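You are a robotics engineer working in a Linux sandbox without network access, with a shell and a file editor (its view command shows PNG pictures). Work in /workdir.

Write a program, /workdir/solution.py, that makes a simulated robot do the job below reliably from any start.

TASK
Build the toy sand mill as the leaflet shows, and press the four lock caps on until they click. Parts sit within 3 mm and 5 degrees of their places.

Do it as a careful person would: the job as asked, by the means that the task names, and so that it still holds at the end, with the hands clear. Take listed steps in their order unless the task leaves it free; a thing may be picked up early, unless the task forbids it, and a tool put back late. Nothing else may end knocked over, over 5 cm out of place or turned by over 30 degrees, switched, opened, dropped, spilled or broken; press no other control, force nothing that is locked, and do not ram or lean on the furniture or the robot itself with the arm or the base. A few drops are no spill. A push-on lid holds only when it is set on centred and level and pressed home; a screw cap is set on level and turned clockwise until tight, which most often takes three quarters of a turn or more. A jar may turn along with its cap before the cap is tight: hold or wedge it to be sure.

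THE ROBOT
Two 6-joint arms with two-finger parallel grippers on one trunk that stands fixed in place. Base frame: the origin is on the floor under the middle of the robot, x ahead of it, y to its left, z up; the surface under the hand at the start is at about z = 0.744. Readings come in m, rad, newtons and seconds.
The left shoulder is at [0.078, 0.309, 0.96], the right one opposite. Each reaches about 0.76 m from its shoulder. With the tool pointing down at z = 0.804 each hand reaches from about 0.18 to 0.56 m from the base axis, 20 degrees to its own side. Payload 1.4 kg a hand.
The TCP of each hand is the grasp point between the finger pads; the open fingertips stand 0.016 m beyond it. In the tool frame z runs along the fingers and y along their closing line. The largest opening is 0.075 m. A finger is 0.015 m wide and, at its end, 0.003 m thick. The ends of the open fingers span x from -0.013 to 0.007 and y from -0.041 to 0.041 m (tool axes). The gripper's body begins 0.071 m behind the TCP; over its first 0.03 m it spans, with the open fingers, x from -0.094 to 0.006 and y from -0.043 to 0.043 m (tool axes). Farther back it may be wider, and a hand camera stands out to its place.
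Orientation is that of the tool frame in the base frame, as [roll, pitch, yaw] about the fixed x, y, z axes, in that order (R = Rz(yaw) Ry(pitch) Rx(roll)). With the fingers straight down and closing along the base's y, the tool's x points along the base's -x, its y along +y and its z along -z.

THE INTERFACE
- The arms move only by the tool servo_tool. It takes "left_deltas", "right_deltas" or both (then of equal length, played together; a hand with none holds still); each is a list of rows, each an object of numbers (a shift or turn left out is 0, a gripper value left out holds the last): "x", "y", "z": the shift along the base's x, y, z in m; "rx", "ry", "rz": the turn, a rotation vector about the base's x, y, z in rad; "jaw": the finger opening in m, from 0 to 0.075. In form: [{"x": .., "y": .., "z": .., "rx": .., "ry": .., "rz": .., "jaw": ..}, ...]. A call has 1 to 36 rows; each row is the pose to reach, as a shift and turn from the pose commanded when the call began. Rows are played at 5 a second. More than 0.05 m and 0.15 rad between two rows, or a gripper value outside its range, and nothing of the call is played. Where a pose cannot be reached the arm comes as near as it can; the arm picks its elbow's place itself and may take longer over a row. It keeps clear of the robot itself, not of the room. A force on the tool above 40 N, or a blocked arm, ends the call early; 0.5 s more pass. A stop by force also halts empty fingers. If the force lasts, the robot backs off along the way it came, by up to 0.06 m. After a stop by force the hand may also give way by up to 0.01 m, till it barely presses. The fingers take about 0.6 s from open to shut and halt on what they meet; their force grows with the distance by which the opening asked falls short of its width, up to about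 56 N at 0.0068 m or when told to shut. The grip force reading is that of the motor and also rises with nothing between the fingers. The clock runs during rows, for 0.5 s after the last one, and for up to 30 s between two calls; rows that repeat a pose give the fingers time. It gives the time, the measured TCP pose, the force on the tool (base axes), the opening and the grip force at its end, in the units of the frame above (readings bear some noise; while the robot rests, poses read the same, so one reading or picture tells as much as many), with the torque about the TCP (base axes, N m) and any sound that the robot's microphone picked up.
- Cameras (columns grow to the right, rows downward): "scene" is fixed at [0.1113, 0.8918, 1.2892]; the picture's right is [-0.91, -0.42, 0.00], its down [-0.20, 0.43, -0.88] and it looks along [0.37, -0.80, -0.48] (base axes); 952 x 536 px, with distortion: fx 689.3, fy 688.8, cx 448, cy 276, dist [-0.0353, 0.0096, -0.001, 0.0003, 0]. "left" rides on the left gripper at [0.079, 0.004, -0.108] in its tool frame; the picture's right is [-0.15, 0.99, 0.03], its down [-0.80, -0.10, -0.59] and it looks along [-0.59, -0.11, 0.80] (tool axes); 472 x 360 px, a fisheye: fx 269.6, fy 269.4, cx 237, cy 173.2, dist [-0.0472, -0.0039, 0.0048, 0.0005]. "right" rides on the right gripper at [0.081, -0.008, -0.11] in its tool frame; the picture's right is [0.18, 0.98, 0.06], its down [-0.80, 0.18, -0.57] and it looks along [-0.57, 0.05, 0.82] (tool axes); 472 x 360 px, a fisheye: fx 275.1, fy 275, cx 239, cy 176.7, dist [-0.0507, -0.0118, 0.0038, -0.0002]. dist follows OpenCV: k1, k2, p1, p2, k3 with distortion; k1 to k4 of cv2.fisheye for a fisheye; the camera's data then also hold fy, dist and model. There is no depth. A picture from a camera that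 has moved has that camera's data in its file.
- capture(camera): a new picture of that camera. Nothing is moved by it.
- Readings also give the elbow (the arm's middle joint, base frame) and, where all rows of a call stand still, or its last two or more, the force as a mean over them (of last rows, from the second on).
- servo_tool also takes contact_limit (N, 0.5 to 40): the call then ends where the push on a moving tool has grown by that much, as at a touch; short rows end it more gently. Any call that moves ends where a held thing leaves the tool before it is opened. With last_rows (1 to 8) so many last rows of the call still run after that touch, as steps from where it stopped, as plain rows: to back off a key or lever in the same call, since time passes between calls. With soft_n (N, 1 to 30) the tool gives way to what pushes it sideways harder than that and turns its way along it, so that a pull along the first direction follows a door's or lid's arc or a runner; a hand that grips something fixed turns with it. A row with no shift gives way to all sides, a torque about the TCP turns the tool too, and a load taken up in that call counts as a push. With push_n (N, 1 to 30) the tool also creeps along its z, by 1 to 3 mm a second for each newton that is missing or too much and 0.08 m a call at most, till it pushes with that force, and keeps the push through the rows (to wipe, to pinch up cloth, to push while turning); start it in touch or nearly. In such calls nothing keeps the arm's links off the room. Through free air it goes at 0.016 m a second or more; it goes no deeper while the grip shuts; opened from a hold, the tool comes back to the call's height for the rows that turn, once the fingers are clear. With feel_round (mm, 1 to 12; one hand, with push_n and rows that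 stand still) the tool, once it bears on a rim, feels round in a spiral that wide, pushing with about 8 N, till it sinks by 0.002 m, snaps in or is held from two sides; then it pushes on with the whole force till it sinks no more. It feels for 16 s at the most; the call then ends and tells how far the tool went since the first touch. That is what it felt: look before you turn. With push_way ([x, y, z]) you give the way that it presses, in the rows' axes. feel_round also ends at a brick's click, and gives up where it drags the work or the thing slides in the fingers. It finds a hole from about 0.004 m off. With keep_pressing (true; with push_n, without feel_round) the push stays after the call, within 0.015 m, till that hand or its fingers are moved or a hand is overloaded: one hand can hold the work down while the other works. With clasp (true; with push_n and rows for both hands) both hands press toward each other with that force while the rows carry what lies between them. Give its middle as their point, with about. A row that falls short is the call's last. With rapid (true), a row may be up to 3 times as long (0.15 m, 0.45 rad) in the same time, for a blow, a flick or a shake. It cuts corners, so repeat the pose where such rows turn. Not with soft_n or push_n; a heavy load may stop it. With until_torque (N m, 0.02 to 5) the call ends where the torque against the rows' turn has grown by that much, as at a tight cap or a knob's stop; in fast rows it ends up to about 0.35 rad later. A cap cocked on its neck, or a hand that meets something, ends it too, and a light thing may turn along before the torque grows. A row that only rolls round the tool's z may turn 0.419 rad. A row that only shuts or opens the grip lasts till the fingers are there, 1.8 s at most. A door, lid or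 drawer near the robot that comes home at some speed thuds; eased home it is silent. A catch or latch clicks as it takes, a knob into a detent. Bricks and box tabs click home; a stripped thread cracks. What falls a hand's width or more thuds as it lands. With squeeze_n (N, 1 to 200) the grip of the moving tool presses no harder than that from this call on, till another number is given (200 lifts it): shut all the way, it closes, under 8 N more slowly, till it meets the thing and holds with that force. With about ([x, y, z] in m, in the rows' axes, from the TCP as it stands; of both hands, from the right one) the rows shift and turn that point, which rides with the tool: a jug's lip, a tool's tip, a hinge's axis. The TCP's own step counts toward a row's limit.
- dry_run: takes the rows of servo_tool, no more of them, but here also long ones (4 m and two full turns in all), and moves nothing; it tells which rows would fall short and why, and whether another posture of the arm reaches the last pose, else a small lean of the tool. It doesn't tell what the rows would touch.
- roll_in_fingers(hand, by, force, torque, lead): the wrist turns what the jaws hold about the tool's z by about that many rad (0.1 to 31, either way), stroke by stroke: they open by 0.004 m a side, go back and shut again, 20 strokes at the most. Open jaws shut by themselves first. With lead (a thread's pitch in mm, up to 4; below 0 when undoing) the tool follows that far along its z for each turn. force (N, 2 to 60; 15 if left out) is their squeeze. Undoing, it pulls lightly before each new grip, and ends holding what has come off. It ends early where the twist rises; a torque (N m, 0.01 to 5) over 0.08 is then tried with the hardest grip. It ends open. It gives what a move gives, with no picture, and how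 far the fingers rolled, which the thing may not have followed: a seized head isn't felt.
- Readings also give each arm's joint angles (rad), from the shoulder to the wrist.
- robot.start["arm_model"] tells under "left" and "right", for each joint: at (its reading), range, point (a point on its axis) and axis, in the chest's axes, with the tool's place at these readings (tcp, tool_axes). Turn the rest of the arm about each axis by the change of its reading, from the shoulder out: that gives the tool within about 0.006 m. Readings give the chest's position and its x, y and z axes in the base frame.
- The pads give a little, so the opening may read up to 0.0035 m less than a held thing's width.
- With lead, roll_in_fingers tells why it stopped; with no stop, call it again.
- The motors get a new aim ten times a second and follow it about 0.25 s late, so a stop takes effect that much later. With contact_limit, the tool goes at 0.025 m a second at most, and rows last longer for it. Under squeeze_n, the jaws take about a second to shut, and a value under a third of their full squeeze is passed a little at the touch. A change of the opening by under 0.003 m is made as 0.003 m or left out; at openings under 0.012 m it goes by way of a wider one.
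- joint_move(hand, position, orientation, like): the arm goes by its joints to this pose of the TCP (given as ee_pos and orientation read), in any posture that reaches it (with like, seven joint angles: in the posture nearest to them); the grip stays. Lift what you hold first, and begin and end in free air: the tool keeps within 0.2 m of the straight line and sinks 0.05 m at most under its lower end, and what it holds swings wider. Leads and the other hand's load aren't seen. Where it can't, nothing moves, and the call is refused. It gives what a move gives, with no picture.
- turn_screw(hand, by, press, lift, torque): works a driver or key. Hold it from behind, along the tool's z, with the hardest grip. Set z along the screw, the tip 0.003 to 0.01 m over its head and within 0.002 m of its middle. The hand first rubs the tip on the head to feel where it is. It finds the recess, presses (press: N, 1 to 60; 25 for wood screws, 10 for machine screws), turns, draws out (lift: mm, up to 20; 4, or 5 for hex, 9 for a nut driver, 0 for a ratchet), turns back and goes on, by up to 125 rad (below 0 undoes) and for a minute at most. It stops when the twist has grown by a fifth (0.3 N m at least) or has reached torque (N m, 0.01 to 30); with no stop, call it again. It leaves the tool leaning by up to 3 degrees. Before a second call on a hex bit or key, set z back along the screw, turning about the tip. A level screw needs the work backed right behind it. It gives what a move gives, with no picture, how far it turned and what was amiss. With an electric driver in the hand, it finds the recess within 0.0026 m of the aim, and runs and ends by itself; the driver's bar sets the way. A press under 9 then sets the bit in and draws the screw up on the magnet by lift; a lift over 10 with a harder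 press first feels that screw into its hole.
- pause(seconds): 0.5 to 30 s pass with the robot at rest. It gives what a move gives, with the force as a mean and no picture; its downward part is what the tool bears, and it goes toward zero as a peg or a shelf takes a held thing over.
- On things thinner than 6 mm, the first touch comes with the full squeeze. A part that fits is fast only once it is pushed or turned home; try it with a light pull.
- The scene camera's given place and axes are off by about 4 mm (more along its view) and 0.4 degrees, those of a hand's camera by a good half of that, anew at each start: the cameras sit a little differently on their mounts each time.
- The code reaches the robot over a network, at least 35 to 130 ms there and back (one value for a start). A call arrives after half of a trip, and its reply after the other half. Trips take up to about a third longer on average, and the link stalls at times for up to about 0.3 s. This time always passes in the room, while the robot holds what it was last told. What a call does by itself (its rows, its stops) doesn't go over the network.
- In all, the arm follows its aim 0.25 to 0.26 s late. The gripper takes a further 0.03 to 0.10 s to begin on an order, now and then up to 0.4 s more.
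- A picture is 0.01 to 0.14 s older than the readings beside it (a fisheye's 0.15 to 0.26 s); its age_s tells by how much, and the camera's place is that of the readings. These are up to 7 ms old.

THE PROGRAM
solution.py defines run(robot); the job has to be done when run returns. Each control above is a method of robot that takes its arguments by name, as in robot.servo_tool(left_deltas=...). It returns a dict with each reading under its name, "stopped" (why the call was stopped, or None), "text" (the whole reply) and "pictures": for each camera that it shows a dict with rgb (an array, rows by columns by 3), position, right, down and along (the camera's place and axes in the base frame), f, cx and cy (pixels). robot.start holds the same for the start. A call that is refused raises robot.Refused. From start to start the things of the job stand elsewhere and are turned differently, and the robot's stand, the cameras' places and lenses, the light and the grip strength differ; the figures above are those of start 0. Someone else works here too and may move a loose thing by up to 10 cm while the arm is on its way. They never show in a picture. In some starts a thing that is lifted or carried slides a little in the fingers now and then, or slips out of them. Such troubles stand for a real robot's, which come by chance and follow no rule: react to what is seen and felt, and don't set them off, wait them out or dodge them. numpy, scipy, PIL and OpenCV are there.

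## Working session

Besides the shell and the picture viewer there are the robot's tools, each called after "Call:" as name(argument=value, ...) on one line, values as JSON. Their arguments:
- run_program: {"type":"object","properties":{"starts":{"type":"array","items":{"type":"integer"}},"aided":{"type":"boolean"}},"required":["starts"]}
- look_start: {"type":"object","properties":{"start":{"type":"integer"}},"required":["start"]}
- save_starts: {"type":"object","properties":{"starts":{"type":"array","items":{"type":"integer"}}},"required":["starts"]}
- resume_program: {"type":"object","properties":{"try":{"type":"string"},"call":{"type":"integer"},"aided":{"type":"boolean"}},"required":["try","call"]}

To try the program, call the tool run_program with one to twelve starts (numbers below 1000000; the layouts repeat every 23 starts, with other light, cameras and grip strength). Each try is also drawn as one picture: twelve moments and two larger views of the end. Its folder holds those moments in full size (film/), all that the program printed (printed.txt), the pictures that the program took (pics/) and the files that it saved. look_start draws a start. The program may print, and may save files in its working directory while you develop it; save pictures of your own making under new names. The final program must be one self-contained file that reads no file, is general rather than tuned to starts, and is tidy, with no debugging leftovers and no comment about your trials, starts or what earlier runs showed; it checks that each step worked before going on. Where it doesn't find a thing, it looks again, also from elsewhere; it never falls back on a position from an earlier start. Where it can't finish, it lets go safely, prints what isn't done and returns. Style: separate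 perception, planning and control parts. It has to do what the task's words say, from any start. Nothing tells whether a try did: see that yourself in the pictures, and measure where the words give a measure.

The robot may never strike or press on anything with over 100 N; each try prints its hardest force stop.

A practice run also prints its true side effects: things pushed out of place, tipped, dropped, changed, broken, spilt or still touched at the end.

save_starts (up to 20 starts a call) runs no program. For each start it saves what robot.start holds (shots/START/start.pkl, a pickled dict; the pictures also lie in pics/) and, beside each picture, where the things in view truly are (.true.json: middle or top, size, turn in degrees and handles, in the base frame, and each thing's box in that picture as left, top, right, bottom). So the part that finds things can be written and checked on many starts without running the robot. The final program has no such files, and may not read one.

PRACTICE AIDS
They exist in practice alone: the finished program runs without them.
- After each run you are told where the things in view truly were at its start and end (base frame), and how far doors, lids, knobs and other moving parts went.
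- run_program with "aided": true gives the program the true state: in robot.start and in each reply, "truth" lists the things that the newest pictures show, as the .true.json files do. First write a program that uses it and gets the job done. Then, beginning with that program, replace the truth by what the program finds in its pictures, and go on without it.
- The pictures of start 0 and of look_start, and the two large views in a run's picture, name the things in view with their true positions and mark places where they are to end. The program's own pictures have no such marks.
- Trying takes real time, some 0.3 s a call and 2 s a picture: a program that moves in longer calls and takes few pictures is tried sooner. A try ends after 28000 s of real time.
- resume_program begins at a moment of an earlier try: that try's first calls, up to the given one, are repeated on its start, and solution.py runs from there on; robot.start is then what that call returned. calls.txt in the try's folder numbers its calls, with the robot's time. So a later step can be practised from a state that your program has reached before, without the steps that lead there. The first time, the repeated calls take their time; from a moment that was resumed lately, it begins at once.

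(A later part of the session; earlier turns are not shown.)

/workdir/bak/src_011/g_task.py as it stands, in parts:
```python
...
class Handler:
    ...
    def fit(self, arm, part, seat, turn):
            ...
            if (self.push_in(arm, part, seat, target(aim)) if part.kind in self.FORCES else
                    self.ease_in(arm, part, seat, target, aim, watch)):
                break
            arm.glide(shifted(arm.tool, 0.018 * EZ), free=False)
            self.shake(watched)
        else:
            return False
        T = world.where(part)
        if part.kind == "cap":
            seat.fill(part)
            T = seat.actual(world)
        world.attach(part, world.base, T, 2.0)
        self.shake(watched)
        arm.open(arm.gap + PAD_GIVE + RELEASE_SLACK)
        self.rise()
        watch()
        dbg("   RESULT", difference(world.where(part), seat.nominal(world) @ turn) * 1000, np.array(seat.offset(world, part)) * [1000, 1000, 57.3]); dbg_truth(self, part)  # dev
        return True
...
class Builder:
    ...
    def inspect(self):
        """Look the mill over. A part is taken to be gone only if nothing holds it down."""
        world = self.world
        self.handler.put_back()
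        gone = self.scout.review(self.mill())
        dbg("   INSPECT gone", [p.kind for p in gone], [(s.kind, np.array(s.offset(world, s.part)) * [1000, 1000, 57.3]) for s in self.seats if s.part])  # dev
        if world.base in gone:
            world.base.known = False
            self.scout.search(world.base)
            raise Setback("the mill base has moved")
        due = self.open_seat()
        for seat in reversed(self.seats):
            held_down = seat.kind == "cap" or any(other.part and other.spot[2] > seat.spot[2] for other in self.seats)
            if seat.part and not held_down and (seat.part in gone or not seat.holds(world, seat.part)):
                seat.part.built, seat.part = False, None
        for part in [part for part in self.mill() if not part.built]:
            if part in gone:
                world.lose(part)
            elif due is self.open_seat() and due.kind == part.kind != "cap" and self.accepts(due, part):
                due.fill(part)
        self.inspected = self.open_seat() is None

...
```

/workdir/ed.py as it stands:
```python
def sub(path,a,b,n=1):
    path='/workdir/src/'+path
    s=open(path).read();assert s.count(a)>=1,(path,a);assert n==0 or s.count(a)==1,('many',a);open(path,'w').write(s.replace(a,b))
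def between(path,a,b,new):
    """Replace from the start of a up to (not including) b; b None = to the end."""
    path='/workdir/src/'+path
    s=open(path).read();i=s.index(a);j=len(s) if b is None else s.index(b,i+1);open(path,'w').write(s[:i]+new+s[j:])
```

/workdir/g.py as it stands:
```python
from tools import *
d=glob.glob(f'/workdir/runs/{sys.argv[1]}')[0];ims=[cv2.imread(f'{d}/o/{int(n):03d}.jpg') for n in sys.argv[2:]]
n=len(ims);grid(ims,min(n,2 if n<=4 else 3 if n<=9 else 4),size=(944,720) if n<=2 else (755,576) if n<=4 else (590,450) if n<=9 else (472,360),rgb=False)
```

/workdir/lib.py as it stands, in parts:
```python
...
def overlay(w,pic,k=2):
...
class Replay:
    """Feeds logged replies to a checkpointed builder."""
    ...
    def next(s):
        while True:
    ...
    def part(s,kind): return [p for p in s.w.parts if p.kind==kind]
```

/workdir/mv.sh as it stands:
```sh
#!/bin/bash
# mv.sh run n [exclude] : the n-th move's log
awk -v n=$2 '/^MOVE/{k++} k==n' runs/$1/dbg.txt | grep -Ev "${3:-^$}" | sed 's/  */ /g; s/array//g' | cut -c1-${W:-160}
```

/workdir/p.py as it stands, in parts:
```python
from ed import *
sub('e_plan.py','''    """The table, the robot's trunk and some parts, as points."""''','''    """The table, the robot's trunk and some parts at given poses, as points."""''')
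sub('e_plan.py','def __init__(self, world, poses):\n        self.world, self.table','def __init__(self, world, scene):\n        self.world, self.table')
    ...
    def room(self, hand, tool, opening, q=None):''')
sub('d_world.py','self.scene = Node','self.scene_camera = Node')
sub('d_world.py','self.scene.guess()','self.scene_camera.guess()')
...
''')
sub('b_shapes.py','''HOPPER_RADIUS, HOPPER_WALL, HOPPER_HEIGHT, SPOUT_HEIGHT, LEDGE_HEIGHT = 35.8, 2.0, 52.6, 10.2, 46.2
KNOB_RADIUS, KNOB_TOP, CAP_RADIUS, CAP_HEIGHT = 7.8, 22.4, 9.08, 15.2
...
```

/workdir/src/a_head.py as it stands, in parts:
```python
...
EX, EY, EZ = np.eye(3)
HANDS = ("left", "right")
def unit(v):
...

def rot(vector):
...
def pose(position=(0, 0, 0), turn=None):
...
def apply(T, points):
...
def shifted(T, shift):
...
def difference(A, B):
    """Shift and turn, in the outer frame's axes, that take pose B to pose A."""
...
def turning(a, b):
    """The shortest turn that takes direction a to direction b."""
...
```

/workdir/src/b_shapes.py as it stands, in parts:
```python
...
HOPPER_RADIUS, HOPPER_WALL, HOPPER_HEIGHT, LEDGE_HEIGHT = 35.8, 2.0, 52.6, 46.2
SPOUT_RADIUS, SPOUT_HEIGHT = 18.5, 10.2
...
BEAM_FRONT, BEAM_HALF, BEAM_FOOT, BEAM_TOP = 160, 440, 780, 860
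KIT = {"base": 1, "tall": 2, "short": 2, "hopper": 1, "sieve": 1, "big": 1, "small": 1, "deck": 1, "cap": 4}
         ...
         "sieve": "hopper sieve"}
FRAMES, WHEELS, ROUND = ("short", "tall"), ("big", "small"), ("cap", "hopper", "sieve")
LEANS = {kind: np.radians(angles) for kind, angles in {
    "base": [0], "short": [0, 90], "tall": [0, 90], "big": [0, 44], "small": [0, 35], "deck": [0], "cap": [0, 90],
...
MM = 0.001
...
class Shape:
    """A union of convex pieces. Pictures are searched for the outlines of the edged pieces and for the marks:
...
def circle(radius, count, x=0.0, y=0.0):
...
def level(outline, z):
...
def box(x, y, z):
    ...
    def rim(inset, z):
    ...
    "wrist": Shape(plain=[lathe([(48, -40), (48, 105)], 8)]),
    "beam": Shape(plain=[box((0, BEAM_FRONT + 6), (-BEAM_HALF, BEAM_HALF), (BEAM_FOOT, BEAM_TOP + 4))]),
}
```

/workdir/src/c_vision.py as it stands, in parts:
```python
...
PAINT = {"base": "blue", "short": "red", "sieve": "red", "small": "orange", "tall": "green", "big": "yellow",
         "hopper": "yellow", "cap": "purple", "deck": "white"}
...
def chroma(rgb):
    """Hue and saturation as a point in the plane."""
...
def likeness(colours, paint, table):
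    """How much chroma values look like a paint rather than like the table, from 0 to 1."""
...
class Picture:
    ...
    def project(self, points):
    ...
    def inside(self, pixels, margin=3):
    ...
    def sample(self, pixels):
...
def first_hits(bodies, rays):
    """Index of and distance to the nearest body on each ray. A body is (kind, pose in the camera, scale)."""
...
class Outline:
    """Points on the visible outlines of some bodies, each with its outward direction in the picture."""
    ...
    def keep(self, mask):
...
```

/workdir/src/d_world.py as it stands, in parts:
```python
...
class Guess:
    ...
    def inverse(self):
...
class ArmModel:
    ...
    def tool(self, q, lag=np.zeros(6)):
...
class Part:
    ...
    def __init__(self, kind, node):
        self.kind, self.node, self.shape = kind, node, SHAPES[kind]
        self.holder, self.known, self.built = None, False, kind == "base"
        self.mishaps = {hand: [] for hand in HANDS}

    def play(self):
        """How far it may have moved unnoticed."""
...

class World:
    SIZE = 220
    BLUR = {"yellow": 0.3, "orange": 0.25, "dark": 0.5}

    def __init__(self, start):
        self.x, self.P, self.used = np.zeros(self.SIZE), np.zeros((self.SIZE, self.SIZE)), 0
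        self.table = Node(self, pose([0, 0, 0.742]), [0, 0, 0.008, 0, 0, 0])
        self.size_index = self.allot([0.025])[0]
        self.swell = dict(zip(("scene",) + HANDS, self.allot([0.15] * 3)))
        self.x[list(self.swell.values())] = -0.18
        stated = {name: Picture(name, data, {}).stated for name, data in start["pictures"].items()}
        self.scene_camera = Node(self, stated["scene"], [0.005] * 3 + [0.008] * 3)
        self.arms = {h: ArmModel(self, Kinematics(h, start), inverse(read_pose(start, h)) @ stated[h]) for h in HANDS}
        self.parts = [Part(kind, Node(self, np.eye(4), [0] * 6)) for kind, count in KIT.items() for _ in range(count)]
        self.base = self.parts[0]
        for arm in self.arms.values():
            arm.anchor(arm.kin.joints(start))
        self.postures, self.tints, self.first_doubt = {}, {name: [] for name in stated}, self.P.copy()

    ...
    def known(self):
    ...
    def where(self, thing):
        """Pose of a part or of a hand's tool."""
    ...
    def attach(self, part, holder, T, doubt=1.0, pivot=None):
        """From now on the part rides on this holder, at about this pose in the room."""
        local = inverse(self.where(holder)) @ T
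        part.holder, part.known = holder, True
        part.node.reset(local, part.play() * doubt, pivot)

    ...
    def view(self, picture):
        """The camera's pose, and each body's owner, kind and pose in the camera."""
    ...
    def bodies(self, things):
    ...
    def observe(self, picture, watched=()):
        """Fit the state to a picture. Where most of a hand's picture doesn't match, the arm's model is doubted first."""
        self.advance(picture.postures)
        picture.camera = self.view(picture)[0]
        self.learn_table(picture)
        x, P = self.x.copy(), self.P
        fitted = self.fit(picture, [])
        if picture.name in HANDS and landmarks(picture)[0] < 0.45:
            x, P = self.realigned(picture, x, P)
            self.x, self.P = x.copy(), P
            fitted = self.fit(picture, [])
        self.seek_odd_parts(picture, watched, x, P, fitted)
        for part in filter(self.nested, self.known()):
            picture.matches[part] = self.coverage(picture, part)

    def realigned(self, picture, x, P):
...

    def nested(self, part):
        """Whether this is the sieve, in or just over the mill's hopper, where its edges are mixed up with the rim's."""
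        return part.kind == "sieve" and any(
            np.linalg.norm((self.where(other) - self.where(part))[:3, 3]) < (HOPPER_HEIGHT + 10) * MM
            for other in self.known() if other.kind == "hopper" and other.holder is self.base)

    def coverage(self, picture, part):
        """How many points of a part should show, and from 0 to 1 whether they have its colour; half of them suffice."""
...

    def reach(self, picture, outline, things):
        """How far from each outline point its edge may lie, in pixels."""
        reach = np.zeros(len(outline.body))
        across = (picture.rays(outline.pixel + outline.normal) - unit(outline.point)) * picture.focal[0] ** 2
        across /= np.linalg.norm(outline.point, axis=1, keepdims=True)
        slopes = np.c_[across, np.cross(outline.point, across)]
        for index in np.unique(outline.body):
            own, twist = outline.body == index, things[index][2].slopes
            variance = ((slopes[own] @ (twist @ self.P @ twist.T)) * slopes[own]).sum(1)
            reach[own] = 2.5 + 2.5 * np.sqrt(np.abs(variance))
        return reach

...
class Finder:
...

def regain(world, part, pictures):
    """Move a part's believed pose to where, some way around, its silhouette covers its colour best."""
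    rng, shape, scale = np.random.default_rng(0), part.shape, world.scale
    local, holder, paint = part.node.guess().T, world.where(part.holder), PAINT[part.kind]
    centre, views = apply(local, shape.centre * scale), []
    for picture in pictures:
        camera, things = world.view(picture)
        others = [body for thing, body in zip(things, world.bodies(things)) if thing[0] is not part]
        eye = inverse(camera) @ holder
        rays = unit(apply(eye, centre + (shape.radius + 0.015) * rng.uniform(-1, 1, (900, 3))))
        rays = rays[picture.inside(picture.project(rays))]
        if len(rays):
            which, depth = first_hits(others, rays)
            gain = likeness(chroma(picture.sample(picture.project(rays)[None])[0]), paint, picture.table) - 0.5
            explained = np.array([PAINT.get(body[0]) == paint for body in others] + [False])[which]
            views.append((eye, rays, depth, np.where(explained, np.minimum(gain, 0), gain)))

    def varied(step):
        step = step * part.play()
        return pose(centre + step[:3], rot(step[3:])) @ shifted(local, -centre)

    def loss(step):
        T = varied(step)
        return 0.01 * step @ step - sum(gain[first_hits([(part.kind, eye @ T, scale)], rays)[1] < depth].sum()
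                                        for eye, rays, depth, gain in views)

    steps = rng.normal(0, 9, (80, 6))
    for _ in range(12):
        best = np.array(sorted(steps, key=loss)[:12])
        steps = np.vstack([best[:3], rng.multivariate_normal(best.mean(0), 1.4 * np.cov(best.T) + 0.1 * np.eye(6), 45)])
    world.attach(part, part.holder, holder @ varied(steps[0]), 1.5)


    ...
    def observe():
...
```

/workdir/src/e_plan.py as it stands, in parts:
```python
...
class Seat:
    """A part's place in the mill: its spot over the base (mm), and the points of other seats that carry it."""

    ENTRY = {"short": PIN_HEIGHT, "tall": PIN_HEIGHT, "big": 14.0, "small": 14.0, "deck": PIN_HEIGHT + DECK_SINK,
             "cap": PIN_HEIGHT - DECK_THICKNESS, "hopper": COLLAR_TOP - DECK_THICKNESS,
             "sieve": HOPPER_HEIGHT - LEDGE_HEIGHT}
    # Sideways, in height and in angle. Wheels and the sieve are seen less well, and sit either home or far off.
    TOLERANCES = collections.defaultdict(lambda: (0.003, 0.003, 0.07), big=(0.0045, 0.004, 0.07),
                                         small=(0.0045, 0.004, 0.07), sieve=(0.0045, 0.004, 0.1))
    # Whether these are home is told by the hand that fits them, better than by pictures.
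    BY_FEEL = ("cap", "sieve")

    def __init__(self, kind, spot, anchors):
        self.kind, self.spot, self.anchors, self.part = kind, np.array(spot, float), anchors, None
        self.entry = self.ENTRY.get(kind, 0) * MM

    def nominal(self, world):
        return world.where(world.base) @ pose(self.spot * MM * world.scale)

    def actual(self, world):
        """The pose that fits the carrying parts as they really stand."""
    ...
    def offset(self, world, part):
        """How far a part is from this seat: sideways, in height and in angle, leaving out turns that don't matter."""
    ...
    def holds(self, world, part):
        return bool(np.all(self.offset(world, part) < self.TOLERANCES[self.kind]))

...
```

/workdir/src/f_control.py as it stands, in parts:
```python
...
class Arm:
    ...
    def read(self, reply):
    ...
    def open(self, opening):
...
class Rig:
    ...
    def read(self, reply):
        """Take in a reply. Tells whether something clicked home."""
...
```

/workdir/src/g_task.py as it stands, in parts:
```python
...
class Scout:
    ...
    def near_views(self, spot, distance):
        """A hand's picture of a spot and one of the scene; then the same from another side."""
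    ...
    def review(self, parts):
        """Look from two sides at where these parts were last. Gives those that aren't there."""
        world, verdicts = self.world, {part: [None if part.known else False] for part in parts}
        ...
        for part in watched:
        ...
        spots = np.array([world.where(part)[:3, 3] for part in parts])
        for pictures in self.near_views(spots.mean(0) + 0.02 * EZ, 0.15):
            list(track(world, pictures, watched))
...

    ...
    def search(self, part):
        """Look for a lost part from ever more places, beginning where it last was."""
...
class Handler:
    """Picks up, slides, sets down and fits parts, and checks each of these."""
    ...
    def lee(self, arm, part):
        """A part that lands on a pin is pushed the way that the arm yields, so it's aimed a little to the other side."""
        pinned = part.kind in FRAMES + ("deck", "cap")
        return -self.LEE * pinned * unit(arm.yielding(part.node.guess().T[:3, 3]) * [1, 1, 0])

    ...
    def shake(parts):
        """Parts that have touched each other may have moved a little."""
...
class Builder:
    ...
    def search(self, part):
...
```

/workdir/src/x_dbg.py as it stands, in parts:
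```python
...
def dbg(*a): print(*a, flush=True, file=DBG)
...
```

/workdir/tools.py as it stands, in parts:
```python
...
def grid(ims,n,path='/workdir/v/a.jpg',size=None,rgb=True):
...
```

View /workdir/v/a.jpg

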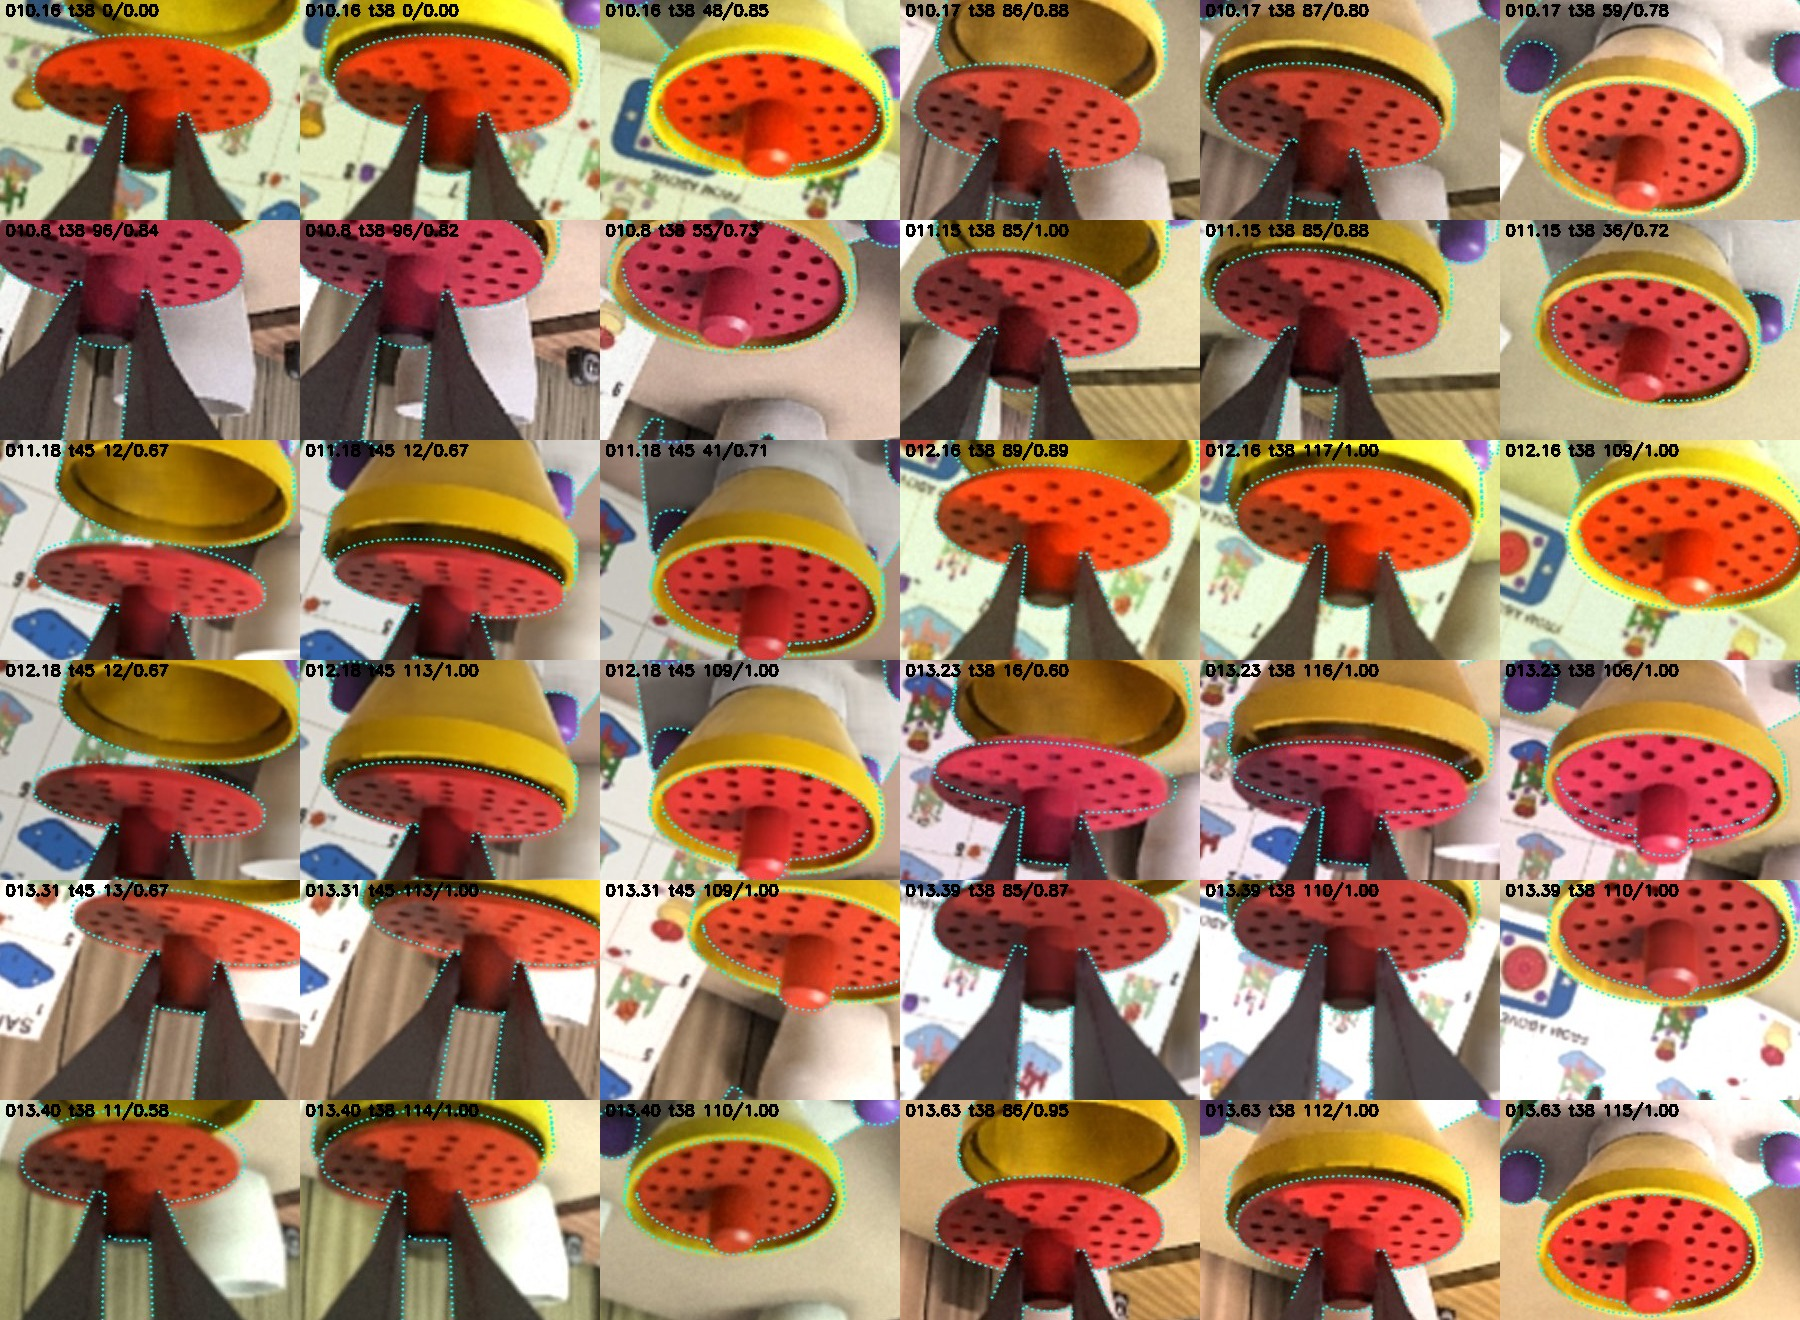

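```bash
cd /workdir && cat > t50.py <<'E'
from lib import *
import lib
def rests():
    ways=level(unit(circle(1,12)),0)
    home=[pose(MM*(LEDGE_HEIGHT*EZ+w)) for w in [0*EZ,*(0.9*ways[::2])]]
    return home+[pose(MM*((LEDGE_HEIGHT+3.2)*EZ+1.8*w),rot(0.11*np.cross(w,EZ))) for w in ways]
def scores(w,pic,part,shifts=(0,)):
    th=w.view(pic)[1];H=[g.T for o,k,g in th if k=='hopper'][0]
    others=[b for t,b in zip(th,w.bodies(th)) if t[0] is not part]
    px=pic.project(apply(H,box((-38,38),(-38,38),(42,76))*MM));lo,hi=px.min(0),px.max(0)
    px=np.stack(np.meshgrid(np.arange(lo[0],hi[0],1.5),np.arange(lo[1],hi[1],1.5)),-1).reshape(-1,2);px=px[pic.inside(px)]
    if len(px)<10: return np.zeros(19)
    rays=pic.rays(px);depth=first_hits(others,rays)[1]
    M=np.array([first_hits([('sieve',H@pose(T[:3,3]*w.scale,T[:3,:3]),w.scale)],rays)[1]<depth for T in rests()])
    out=[]
    for s in itertools.product(shifts,repeat=2):
        c=chroma(pic.sample((px+s)[None])[0]);g=np.clip(likeness(c,'red',pic.table)-likeness(c,'yellow',pic.table),0,1)-0.5
        out.append(M@g)
    return np.max(out,0)*(1.5*np.linalg.norm(H[:3,3])/pic.focal[0]/MM)**2
if __name__=='__main__':
 for d in sorted(sum((glob.glob(f'runs/{a}') for a in sys.argv[1:]),[])):
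    if 'RESULT' not in open(d+'/dbg.txt').read().split('MOVE sieve')[-1] or 'MOVE sieve' not in open(d+'/dbg.txt').read(): continue
    n=max(int(os.path.basename(f)[:-4]) for f in glob.glob(d+'/ck/*'));R=Replay(d[5:],n);R.n-=2;p=R.part('sieve')[0];o=[]
    for i in range(6):
        pic=R.next();R.w.observe(pic)
        if pic.fisheye:
            for sh in ((0,),(-1.5,0,1.5)): s=scores(R.w,pic,p,sh);o.append('%4.0f'%(s[7:].max()-s[:7].max()))
            o.append('(%4.0f h%.2f) |'%(s.max(),pic.matches[R.part('hopper')[0]][1]))
    print(d[5:],*o,flush=True)
E
python3 t50.py '012*' '013*'
```

```text
012_start12  -24  -11 (1584 h0.88) |  -10   -6 ( 658 h0.92) |  -22   -8 ( 693 h0.62) |
012_start13  -16   12 (1707 h0.95) |  -27  -27 ( 680 h0.86) |  -21  -31 ( 705 h0.80) |
012_start16  -29  -28 (1227 h0.75) |  -14  -36 ( 104 h0.89) |  -13  -31 ( 146 h0.78) |
012_start18  -35  -36 ( 995 h0.97) |  -27  -27 ( 657 h0.94) |  -14  -22 ( 142 h0.66) |
012_start22  -38  -27 (1596 h0.90) |  -37  -35 ( 580 h0.93) |  -14  -39 ( 722 h0.68) |
013_start23  173  165 (1207 h0.60) |  112   90 ( 848 h0.66) |   12   29 ( 146 h0.62) |
013_start24  -16   -9 (1402 h0.92) |  -16  -34 ( 635 h0.83) |  -22  -10 ( 643 h0.65) |
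013_start25  -50  -47 (1544 h0.92) |  -19  -19 ( 678 h0.86) |  -36  -36 ( 704 h0.88) |
013_start31  -34  -37 (1028 h0.86) |  -18  -18 ( 633 h0.83) |  -33  -29 ( 124 h0.79) |
013_start39  -44  -23 (1272 h0.88) |  -41  -38 (  67 h0.16) |  -27   -6 ( 160 h0.76) |
013_start40  -42  -37 (1149 h1.00) |   -4  -28 ( 586 h0.94) |  -29  -23 (  94 h0.80) |
013_start63  -37   -6 (1178 h0.93) |   12  -20 ( 622 h0.92) |   -2   -0 ( 139 h0.93) |
```

```bash
cd /workdir && python3 - <<'E'
from ed import *
sub('d_world.py','''        for part in filter(self.nested, self.known()):
            picture.matches[part] = self.coverage(picture, part)
''','''        if self.sieve_over_rim() < 0.001:
            self.match_sieve(picture)
''')
between('d_world.py','    def nested(self, part):','    def reach(self, picture','''    def sieve_over_rim(self):
        """About how far the sieve is over the rim of the mill's hopper."""
        if not {self.sieve, self.hopper} <= set(self.known()) or self.hopper.holder is not self.base:
            return np.inf
        return np.linalg.norm((self.where(self.sieve) - self.where(self.hopper))[:3, 3]) - HOPPER_HEIGHT * MM * self.scale

    def match_sieve(self, picture):
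        """In the hopper the sieve is matched by its silhouette. Once it is let go, the hands' pictures vote on how
        it rests."""
        sieve, silhouette = self.sieve, Silhouette(self, picture, self.sieve, 0.006, 100)
        if sieve.holder is self.base and picture.name in HANDS:
            rests = [self.where(self.hopper) @ pose(T[:3, 3] * self.scale, T[:3, :3]) for T in SIEVE_RESTS]
            votes = sieve.votes + np.array([silhouette.gains(T).sum() for T in rests])
            self.attach(sieve, self.base, rests[votes.argmax()])
            sieve.votes = votes
            dbg("      votes", votes[7:].max() - votes[:7].max())  # dev
        gains = silhouette.gains(self.where(sieve))
        picture.matches[sieve] = len(gains) // 30, min(2 * (gains > 0).sum() / max(len(gains), 1), 1.0)

    def telling_edges(self, picture, things):
        """The outlines of the parts and of the camera's own empty fingers, but for those that mislead: inside the
        filled hopper, on the sieve's knob in the fingers' shade, and on its glossy disc when seen edge on."""
        over_rim = self.sieve_over_rim()
        outline = Outline(picture, self.bodies(things), [
            index for index, (owner, kind, _) in enumerate(things)
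            if kind in KIT or (owner == picture.name and not self.postures[owner].gripping)])
        for index, (owner, _, guess) in enumerate(things):
            others, radius, height = outline.body != index, np.hypot(*outline.local.T[:2]), outline.local[:, 2]
            if owner is self.sieve:
                glare = abs(unit(inverse(guess.T)[:3, 3])[2]) < (0.1 if picture.name in HANDS else 0.4)
                outline.keep(others | (over_rim >= 0.001) & np.where(height > 0.003, owner.holder not in HANDS, not glare))
            elif owner is self.hopper and over_rim < 0.01:
                outline.keep(others | (radius > (HOPPER_RADIUS - 1) * MM) | (height < 2 * SPOUT_HEIGHT * MM))
        return outline

''')
sub('d_world.py','''        self.base = self.parts[0]
''','''        self.base, self.hopper, self.sieve = (part for part in self.parts if part.kind in ("base", "hopper", "sieve"))
''')
sub('d_world.py','''        part.holder, part.known = holder, True
''','''        part.holder, part.known, part.votes = holder, True, 0
''')
sub('d_world.py','''        self.mishaps = {hand: [] for hand in HANDS}
''','''        self.mishaps, self.votes = {hand: [] for hand in HANDS}, 0
''')
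sub('d_world.py','''class World:
    SIZE''','''class Silhouette:
    """A grid of a picture's rays around a part, each with how much its colour speaks for or against the part."""

    def __init__(self, world, picture, part, margin, count):
        camera, things = world.view(picture)
        others = [body for thing, body in zip(things, world.bodies(things)) if thing[0] is not part]
        self.kind, self.eye, self.scale = part.kind, inverse(camera), world.scale
        centre = apply(self.eye @ world.where(part), part.shape.centre * world.scale)
        steps = np.linspace(-1, 1, count) * (part.shape.radius + margin)
        rays = unit(apply(pose(centre, turning(EZ, centre)), box(steps, steps, [0])))
        pixels = picture.project(rays)
        gain = likeness(chroma(picture.sample(pixels[None])[0]), PAINT[part.kind], picture.table) - 0.5
        which, depth = first_hits(others, rays)
        explained = np.array([PAINT.get(body[0]) == PAINT[part.kind] for body in others] + [False])[which]
        self.rays, self.depth = rays, np.where(picture.inside(pixels), depth, 0)
        self.gain = np.where(explained, np.minimum(gain, 0), gain)

    def gains(self, T):
        """Those of the rays on which the part would show at this pose."""
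        return self.gain[first_hits([(self.kind, self.eye @ T, self.scale)], self.rays)[1] < self.depth]


class World:
    SIZE''')
between('d_world.py','def regain(','    steps = rng.normal(0, 9','''def regain(world, part, pictures):
    """Move a part's believed pose to where, some way around, its silhouette covers its colour best."""
    rng, local, holder = np.random.default_rng(0), part.node.guess().T, world.where(part.holder)
    centre = apply(local, part.shape.centre * world.scale)
    silhouettes = [Silhouette(world, picture, part, 0.02, 36) for picture in pictures]

    def varied(step):
        step = step * part.play()
        return holder @ pose(centre + step[:3], rot(step[3:])) @ shifted(local, -centre)

    def loss(step):
        return 0.01 * step @ step - sum(silhouette.gains(varied(step)).sum() for silhouette in silhouettes)

''')
sub('d_world.py','world.attach(part, part.holder, holder @ varied(steps[0]), 1.5)','world.attach(part, part.holder, varied(steps[0]), 1.5)')
sub('b_shapes.py','''    "beam": Shape(plain=[box((0, BEAM_FRONT + 6), (-BEAM_HALF, BEAM_HALF), (BEAM_FOOT, BEAM_TOP + 4))]),
}
''','''    "beam": Shape(plain=[box((0, BEAM_FRONT + 6), (-BEAM_HALF, BEAM_HALF), (BEAM_FOOT, BEAM_TOP + 4))]),
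}
# How the sieve can rest in the hopper: on the ledge, with some play, or cocked with one side on the rim.
SIEVE_RESTS = ([pose(MM * spot) for spot in level(np.vstack([(0, 0), circle(0.8, 6)]), LEDGE_HEIGHT)]
               + [pose(MM * spot, rot(0.11 * unit(np.cross(spot, EZ)))) for spot in level(circle(1.8, 12), LEDGE_HEIGHT + 3.2)])
''')
sub('e_plan.py','''    # Sideways, in height and in angle. Wheels and the sieve are seen less well, and sit either home or far off.
    TOLERANCES = collections.defaultdict(lambda: (0.003, 0.003, 0.07), big=(0.0045, 0.004, 0.07),
                                         small=(0.0045, 0.004, 0.07), sieve=(0.0045, 0.004, 0.1))
    # Whether these are home is told by the hand that fits them, better than by pictures.
    BY_FEEL = ("cap", "sieve")
''','''    # Sideways, in height and in angle. Wheels are seen less well, and sit either home or far off.
    TOLERANCES, WHEEL_TOLERANCES = (0.003, 0.003, 0.07), (0.0045, 0.004, 0.07)
''')
sub('e_plan.py','''self.offset(world, part) < self.TOLERANCES[self.kind]))''','''self.offset(world, part) < (self.WHEEL_TOLERANCES if self.kind in WHEELS else self.TOLERANCES)))''')
E
grep -n "BY_FEEL" src/*.py
cat > t51.py <<'E'
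from lib import *
import lib,re
# replays the last sieve move's tracking
ims=[]
for d in sorted(sum((glob.glob(f'runs/{a}') for a in sys.argv[1:]),[])):
    t=open(d+'/dbg.txt').read().split('MOVE ')[-1]
    if not t.startswith('sieve') or 'RESULT' not in t or 'in hand' not in t: continue
    n=int(re.search(r'call (\d+)',t)[1]);R=Replay(d[5:],n);w=R.w;w.sieve=p=R.part('sieve')[0];w.hopper=hp=R.part('hopper')[0];h=t.split()[1];lib.dbg=lambda *a:o.append('V%.0f'%a[1]) if 'votes' in a[0] else o.append(a[0])
    rd=R.b.rig.read;o=[]
    def read(r):
        rd(r);a=R.b.rig.arms[h]
        if a.gripping and p.holder is None:
            T=w.where(p);y=a.tool[:3,1];w.attach(p,h,shifted(T,y*(y@(a.tool[:3,3]-apply(T,[0,0,.015])))),pivot=0.01*EZ)
        if not a.gripping and p.holder==h: w.attach(p,w.base,R.b.seats[-1].actual(w),2.0);Handler.shake([p,hp,w.base])
    R.b.rig.read=read;ref=None
    for i in range(len(re.findall(r' pic ',t))):
        pic=R.next();w.observe(pic,[p] if i<4 else [p,w.base,hp])
        if pic.fisheye and i>1:
            if p.holder==h:
                L=p.node.guess().T;ref=L if ref is None else ref;e=difference(L,ref)*1000
                o.append('[%.0f %d/%.2f h%.2f d%.1f r%.0f]'%(min(w.sieve_over_rim()*1000,99),*pic.matches[p],pic.matches.get(hp,(0,0))[1],np.linalg.norm(e[:3]),np.linalg.norm(e[3:])))
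            else: o.append('%d/%.2f'%pic.matches[p])
            if i in (6,): ims.append(overlay(w,pic)[170:390,320:620])
    print(d[5:],*o,flush=True)
grid(ims,6)
E
python3 t51.py '012*' '013*'
```

```text
src/g_task.py:245:        if part.kind in Seat.BY_FEEL:
src/g_task.py:458:            elif due is self.open_seat() and due.kind == part.kind not in Seat.BY_FEEL and self.accepts(due, part):
src/g_task.py:473:                    if seat.part and seat.kind not in Seat.BY_FEEL and not seat.holds(self.world, seat.part)]
012_start12 [99 80/1.00 h0.00 d0.0 r0] [24 80/0.94 h0.97 d0.1 r1] [3 80/0.93 h0.80 d0.5 r4] [3 80/0.90 h0.73 d0.5 r5] [-4 86/1.00 h0.88 d0.6 r5] V-34 105/1.00 V-63 60/1.00 V-68 57/1.00
012_start13 [99 82/1.00 h0.00 d0.0 r0] [25 82/1.00 h0.98 d0.1 r2] [4 82/0.89 h0.90 d0.4 r5] [-5 90/1.00 h0.88 d0.4 r5] V-16 116/1.00 V-66 60/1.00 V-86 61/1.00
012_start16 [99 77/0.99 h0.00 d0.0 r0] [22 79/0.97 h0.81 d0.4 r8] [4 79/0.91 h0.62 d0.4 r13] [0 74/1.00 h0.69 d0.4 r13] [-4 65/1.00 h0.87 d0.4 r13] [-5 62/1.00 h0.75 d0.4 r13] V-20 89/1.00 V-73 18/1.00 V-142 20/1.00
012_start18 [99 72/1.00 h0.00 d0.0 r0] [26 72/0.98 h0.98 d0.1 r2] [2 72/0.56 h0.91 d0.2 r2] [-4 44/1.00 h0.90 d0.2 r2] V-31 72/1.00 V-93 54/1.00 V-145 20/1.00
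012_start22 [99 81/1.00 h0.00 d0.0 r0] [24 81/1.00 h0.90 d0.1 r2] [2 82/0.78 h0.94 d0.1 r3] [-5 80/1.00 h0.80 d0.1 r3] V-31 105/1.00 V-97 61/1.00 V-144 60/1.00
013_start23 [99 77/1.00 h0.00 d0.0 r0] [24 76/1.00 h0.92 d0.3 r4] [7 76/0.92 h0.90 d0.4 r7] [7 76/0.95 h0.87 d0.4 r10] [-2 60/1.00 h0.75 d0.4 r10] [-3 52/1.00 h0.71 d0.4 r10] [-3 52/1.00 h0.65 d0.4 r10] V186 87/1.00 V305 71/1.00 V311 24/1.00
013_start24 [99 75/1.00 h0.00 d0.0 r0] [27 75/0.99 h0.93 d0.1 r4] [2 75/0.84 h1.00 d0.2 r6] [2 75/0.71 h1.00 d0.4 r7] [-4 78/1.00 h0.92 d0.4 r7] V-24 98/1.00 V-59 60/1.00 V-98 56/1.00
013_start25 [99 82/1.00 h0.00 d0.0 r0] [23 82/1.00 h0.95 d0.1 r2] [2 82/0.94 h0.94 d0.3 r4] [-4 86/1.00 h0.88 d0.3 r4] V-46 105/1.00 V-90 56/1.00 V-149 59/1.00
013_start31 [99 75/0.99 h0.00 d0.0 r0] [22 75/1.00 h0.84 d0.3 r3] [4 75/1.00 h0.93 d0.2 r6] [4 75/1.00 h0.89 d0.1 r6] [3 75/0.92 h0.89 d0.2 r8] [-4 49/1.00 h0.73 d0.2 r8] V-25 78/1.00 V-87 59/1.00 V-217 19/1.00
013_start39 [99 77/0.99 h0.00 d0.0 r0] [23 76/0.97 h0.89 d0.2 r2] [8 77/0.91 h0.85 d0.2 r4] [4 77/0.88 h0.94 d0.1 r7] [-6 61/1.00 h0.83 d0.1 r7] V-45 90/1.00 V-83 26/1.00 V-154 20/1.00
013_start40 [99 72/1.00 h0.93 d0.0 r0] [26 72/1.00 h0.97 d0.5 r4] [5 72/0.99 h1.00 d0.5 r5] [-3 69/1.00 h1.00 d0.5 r5] V-43 86/1.00 V-105 55/1.00 V-202 17/1.00
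013_start63 [99 73/0.98 h1.00 d0.0 r0] [25 74/0.99 h0.85 d0.3 r7] [3 74/0.96 h0.82 d0.5 r9] [3 74/0.95 h0.88 d0.6 r10] [-4 61/1.00 h0.87 d0.6 r10] V-35 86/1.00 V-35 59/1.00 V-70 16/1.00
```

View /workdir/v/a.jpg

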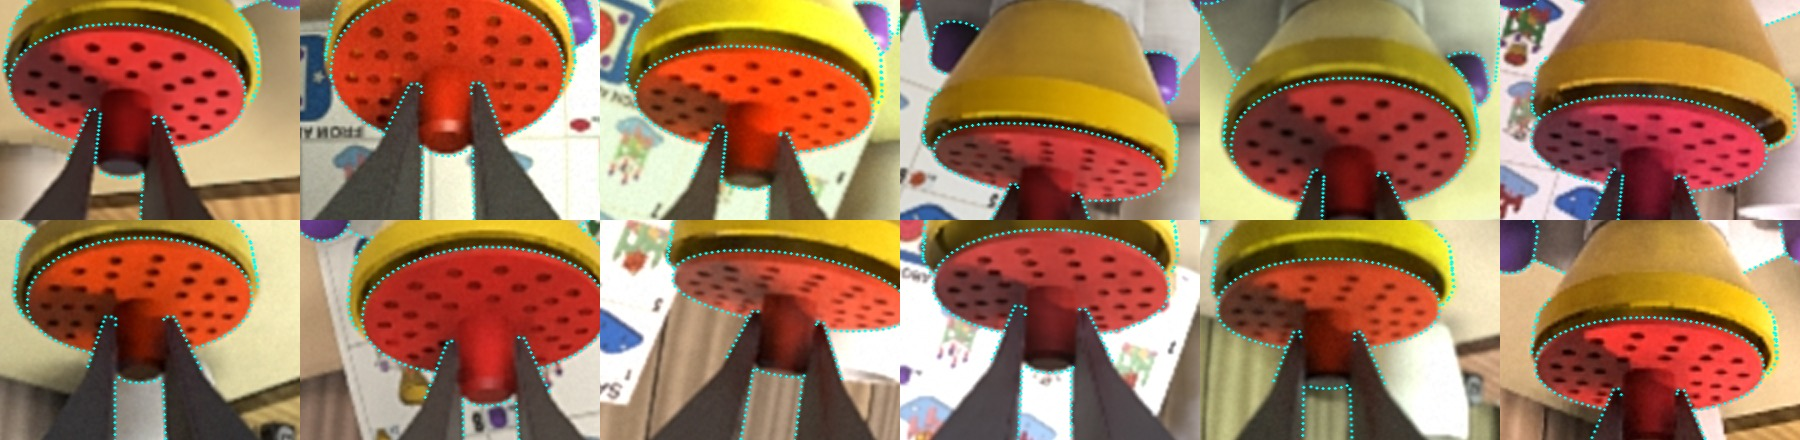

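```bash
cd /workdir && python3 - <<'E'
from ed import *
sub('d_world.py','''        if self.sieve_over_rim() < 0.001:
''','''        if self.sieve_is_nested():
''')
between('d_world.py','    def sieve_over_rim(','    def match_sieve','''    def sieve_is_nested(self):
        """Whether the sieve is in or just over the mill's hopper, where its edges are mixed up with the rim's."""
        return ({self.sieve, self.hopper} <= set(self.known()) and self.hopper.holder is self.base
                and np.linalg.norm((self.where(self.sieve) - self.where(self.hopper))[:3, 3]) < (HOPPER_HEIGHT + 10) * MM)

''')
sub('d_world.py','over_rim = self.sieve_over_rim()','nested = self.sieve_is_nested()')
sub('d_world.py','''                outline.keep(others | (over_rim >= 0.001) & np.where(height > 0.003, owner.holder not in HANDS, not glare))
            elif owner is self.hopper and over_rim < 0.01:''','''                outline.keep(others | ~(nested | np.where(height > 0.003, owner.holder in HANDS, glare)))
            elif owner is self.hopper and nested:''')
sub('g_task.py','''        if part.kind in Seat.BY_FEEL:
''','''        if part.kind == "cap":
''')
sub('g_task.py','due.kind == part.kind not in Seat.BY_FEEL and','due.kind == part.kind != "cap" and')
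sub('g_task.py','if seat.part and seat.kind not in Seat.BY_FEEL and not','if seat.part and seat.kind not in PINNED and not')
sub('g_task.py','''        pinned = part.kind in FRAMES + ("deck", "cap")
        return -self.LEE * pinned *''','''        return -self.LEE * (part.kind in PINNED) *''')
sub('b_shapes.py' if 'FRAMES, WHEELS, ROUND' in open('src/b_shapes.py').read() else 'a_head.py','''LEANS = {kind''','''PINNED = FRAMES + ("deck", "cap")
LEANS = {kind''')
sub('g_task.py','''self.near_views(spots.mean(0) + 0.02 * EZ, 0.15)''','''self.near_views((spots.mean(0) + spots[spots[:, 2].argmax()]) / 2 + 0.01 * EZ, 0.15)''')
E
for r in 013_start24 013_start25 013_start23; do echo == $r; grep -B7 -A1 SETBACK runs/$r/dbg.txt | grep -v "sieve" | sed 's/  */ /g; s/array//g' | cut -c1-150; done
```

```text
== 013_start24
 pic 37 scene short 32/0.97 base 50/0.98
 RESULT [-0.2 0.8 0.1 13.2 5.5 -9.4] [0.8 0.1 0.9]
 TRUTH [ 0.8 -34.6 46.5] z [11.1 80.8] yaw 0.0 tilt 0 base [0.482, -0.018, 0.75] 172.0
MOVE big right tilt 50 width 32 relay cost 5.8 [ 645.3 -130.3 773.1] -> [380. 130. 773.4] call 90 wall 166 cpu 17
 pic 38 right big 153/0.98
 pic 39 right big 149/0.87
 seen [ 7.3 1.1 11.3 5.4 -31. 1. ]
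SETBACK the fingers don't get to the big paddle wheel
MOVE big right tilt 55 width 32 relay cost 7.2 [ 645.4 -130.3 773. ] -> [380. 130. 773.3] call 97 wall 179 cpu 18
== 013_start25
 pic 26 left short 106/0.97 base 146/1.00
 pic 27 scene short 45/0.98 base 78/0.97
 seen [-1.4 0.8 -3.8 11.1 6.6 8.9]
 in [ -3. 1.3 -13.9 10.2 6.8 6.7] [-4.5 1.1 6.5]
 push 5 [ -2.8 1.5 -14.5 10.1 7.4 8.9] [-4. 1.3 2.4]
 pic 28 left short 102/0.55 base 145/0.99
 pic 29 scene short 48/0.75 base 78/0.98
SETBACK the short side frame or its seat has shifted
 !! 68 ['stopped in row 1 (left hand): the held thing left the tool; the commanded pose is now the measured one']
SETBACK stopped in row 1 (left hand): the held thing left the tool; the commanded pose is now the measured one
 pic 30 left base 128/1.00 short 91/1.00
--
 settle [-0.3 0.6 -0.4 -1.2 2. 17.3]
 gap 18.3 of 18.9
 pic 68 left tall 233/0.96
 pic 69 scene tall 73/1.00
 in hand [ 0.2 -0.3 -1.2 3.6 5.4 5.5] gap 18.3
 pic 70 left tall 265/0.93 base 20/0.90 short 45/0.99
 pic 71 scene tall 47/1.00 base 67/0.97 short 43/0.95
SETBACK the tall side frame or its seat has shifted
MOVE tall left tilt 30 width 19 fit cost 2.0 [565.2 136. 844.4] -> [596.4 139.9 806.9] call 173 wall 301 cpu 24
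== 013_start23
 pic 34 left short 116/0.99 base 101/1.00
 pic 35 scene short 44/0.98 base 68/1.00
 RESULT [-0.7 0.4 0.4 -1. 0.9 1.2] [0.8 0.4 0.1]
 TRUTH [ -0.6 -35.3 46.2] z [11.1 80.4] yaw 0.0 tilt 0 base [0.444, 0.115, 0.756] 86.0
MOVE big right tilt 38 width 32 fit cost 3.0 [ 703.9 -278.9 777.5] -> [445.1 113.4 796.8] call 75 wall 146 cpu 17
 regain big
 pic 36 right big 171/0.93
SETBACK the big paddle wheel has moved
MOVE big right tilt 30 width 32 fit cost 2.7 [ 662.3 -341. 777.4] -> [445.2 113.4 796.8] call 78 wall 156 cpu 19
--
 gap 13.7 of 15.5
 in hand [ 1. -0.1 -0.4 0.8 1.9 -4. ] gap 14.1
```

```bash
cd /workdir && ./mv.sh 013_start25 1 | head -40; python3 g.py 013_start25 18 20 26 28 68 70; cat t22.py; python3 t22.py 013_start24 91 97; python3 t22.py 013_start25 40 64
```

```text
MOVE short left tilt 10 width 10 fit cost 2.0 [555.2 366. 734.7] -> [536.6 107.1 746.4] call 24 wall 61 cpu 12
 pic 14 left short 154/0.99
 pic 15 left short 150/0.95
 seen [-0.8 2.6 -1.5 4.2 -0.6 3.6]
 settle [ -1. 0.5 -1.5 -10.9 -1.1 -3.4]
 settle [ -0.8 1.3 -1.4 -10.3 -1.7 -0. ]
 settle [ -0.4 1.1 -0.6 -14.5 -4.1 0.5]
 gap 9.0 of 9.8
 pic 16 left short 104/0.88
 pic 17 scene short 60/0.93
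 in hand [ 1.4 0.5 -2.1 -8.3 1.4 -9.4] gap 9.0
 pic 18 left short 106/0.96 base 138/0.99
 pic 19 scene short 44/0.98 base 79/0.96
 settle [-0. -1. -1.9 -0.7 3.1 1.2]
 settle [ 0.5 -1.2 -0.8 1.1 0.3 0.2]
 settle [ 0.7 -1.1 -0.4 1. -0.1 5.6]
 settle [-0.7 -0.2 -1.6 3.7 4.2 -8.3]
 pic 20 left short 106/0.98 base 147/1.00
 pic 21 scene short 43/0.95 base 78/0.97
 seen [-2.1 0.2 -2. 6. 9.8 -2.3]
 settle [ 0.7 -0.3 4.4 1.5 -2.4 -14. ]
 settle [ -0.2 -0.5 2.6 2.8 0.6 -13.5]
 settle [ -0. -0.3 3.5 3.2 -0.5 -10.7]
 settle [ -1. -0.1 1.3 3.5 2.9 -11.4]
 pic 22 left short 106/0.97 base 149/1.00
 pic 23 scene short 43/0.98 base 78/0.97
 seen [ -1. -0.2 2.6 3.3 1.9 -12.1]
 settle [ 0.6 -1.3 2.2 1.1 -4.9 -7.8]
 settle [ 0.7 -0.9 2.3 5.7 -6.3 -2.1]
 settle [ 1.1 -0.6 2.1 5.8 -7.3 -10.7]
 settle [ 0.7 -0.8 1.7 5.8 -5.9 -9.2]
 pic 24 left short 106/0.97 base 148/1.00
 pic 25 scene short 41/0.98 base 78/0.96
 seen [ 1.5 0.1 2.5 7.2 -8.4 -8.7]
 settle [-1. 1.3 -4.4 11.1 5.4 0.1]
 settle [ 0.2 0.2 -1.8 8.2 1.1 9.3]
 pic 26 left short 106/0.97 base 146/1.00
 pic 27 scene short 45/0.98 base 78/0.97
 seen [-1.4 0.8 -3.8 11.1 6.6 8.9]
 in [ -3. 1.3 -13.9 10.2 6.8 6.7] [-4.5 1.1 6.5]
from lib import *
L=loadq(sys.argv[1]);K={h:Kinematics(h,L[0][2]) for h in HANDS}
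for i in range(int(sys.argv[2]),int(sys.argv[3])):
    n,kw,o=L[i]
    if n=='capture': continue
    h='left' if 'left_deltas' in kw else 'right'
    print(i,len(kw.get(h+'_deltas',[])),o['time'],K[h].joints(o),o[h+'_ee_pos'],o[h+'_finger_gap'],o[h+'_grip_force'],o[h+'_force'])
    if str(i) in sys.argv[4:]:
        for r in kw[h+'_deltas']: print('    ',np.array(list(r.values())))
91 36 176.1 [ 1.4514 -0.2371  1.8963  1.3306  0.0002  0.0048] [0.0837, 0.4988, 1.0105] 0.0747 0.0 [0.9, 2.1, 2.0]
92 1 176.9 [ 1.4516 -0.2369  1.8967  1.3317  0.0001  0.0049] [0.0836, 0.4985, 1.0104] 0.0747 0.0 [0.6, 2.0, 2.7]
93 34 184.4 [ 0.1176  1.1954  0.6298  0.8688 -0.7347 -0.9595] [0.637, -0.1467, 0.8424] 0.0522 0.0 [4.7, 0.0, 0.1]
95 10 187.4 [ 0.109   1.2714  0.7378  0.7344 -0.7506 -0.956 ] [0.6286, -0.1503, 0.7753] 0.0522 0.1 [-3.1, 0.1, 0.6]
40 6 105.2 [-0.4118  1.0631  0.9159  0.9769  0.1187  0.6349] [0.5292, 0.1019, 0.8015] 0.009 54.9 [6.3, -1.6, -0.1]
41 4 106.6 [-0.4097  1.0542  0.9161  0.9756  0.1179  0.6424] [0.5315, 0.1025, 0.8058] 0.009 54.7 [5.4, -2.3, -1.1]
42 4 108.0 [-0.4084  1.0548  0.9194  0.9736  0.1206  0.642 ] [0.5311, 0.1029, 0.8047] 0.009 54.7 [-0.2, 0.2, -1.3]
43 4 109.3 [-0.4087  1.0552  0.9201  0.9735  0.1214  0.6469] [0.5309, 0.1028, 0.8043] 0.009 55.3 [3.7, -1.3, -0.9]
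44 4 110.7 [-0.4085  1.0555  0.9143  0.9716  0.1192  0.6327] [0.5325, 0.1021, 0.8057] 0.009 55.0 [-1.6, 0.3, -0.6]
47 4 112.3 [-0.4093  1.0687  0.9185  0.9674  0.1175  0.6205] [0.5299, 0.1026, 0.7982] 0.009 54.8 [-4.6, 2.7, 0.9]
48 5 113.9 [-0.4081  1.0655  0.9152  0.9702  0.1177  0.6224] [0.5309, 0.1029, 0.8006] 0.009 55.2 [0.7, -0.3, -1.3]
49 4 115.2 [-0.4083  1.0677  0.9152  0.9694  0.1199  0.6255] [0.5307, 0.1026, 0.7995] 0.009 54.7 [2.3, -1.3, -0.8]
50 4 116.6 [-0.4083  1.0654  0.9098  0.9739  0.1179  0.6252] [0.5315, 0.1026, 0.802] 0.009 54.9 [-1.2, 0.8, -1.5]
53 4 118.3 [-0.407   1.0657  0.9076  0.9834  0.1204  0.6307] [0.5303, 0.1036, 0.8023] 0.009 54.5 [3.2, -1.7, -1.4]
54 4 119.6 [-0.4059  1.0658  0.9081  0.9829  0.1262  0.6369] [0.5303, 0.1034, 0.8021] 0.009 54.9 [1.3, -0.8, -1.1]
55 4 121.0 [-0.4062  1.0656  0.9081  0.9828  0.1254  0.6268] [0.53, 0.1031, 0.8022] 0.009 54.6 [2.5, 0.6, -2.6]
56 4 122.3 [-0.4058  1.0648  0.9081  0.9824  0.1251  0.6291] [0.5303, 0.1033, 0.8026] 0.009 54.8 [4.2, -2.1, -1.2]
59 4 124.0 [-0.407   1.0504  0.9077  0.9836  0.1245  0.6375] [0.5324, 0.1022, 0.8098] 0.009 54.8 [6.0, -2.2, -0.9]
60 5 125.6 [-0.4066  1.0541  0.9141  0.9793  0.1251  0.6472] [0.5315, 0.1031, 0.8063] 0.009 55.1 [-2.0, 1.1, 0.8]
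63 9 128.3 [-0.4067  1.0714  0.9056  0.9682  0.1237  0.6447] [0.5338, 0.1022, 0.8002] 0.009 54.7 [-4.5, 1.1, 6.5]
```

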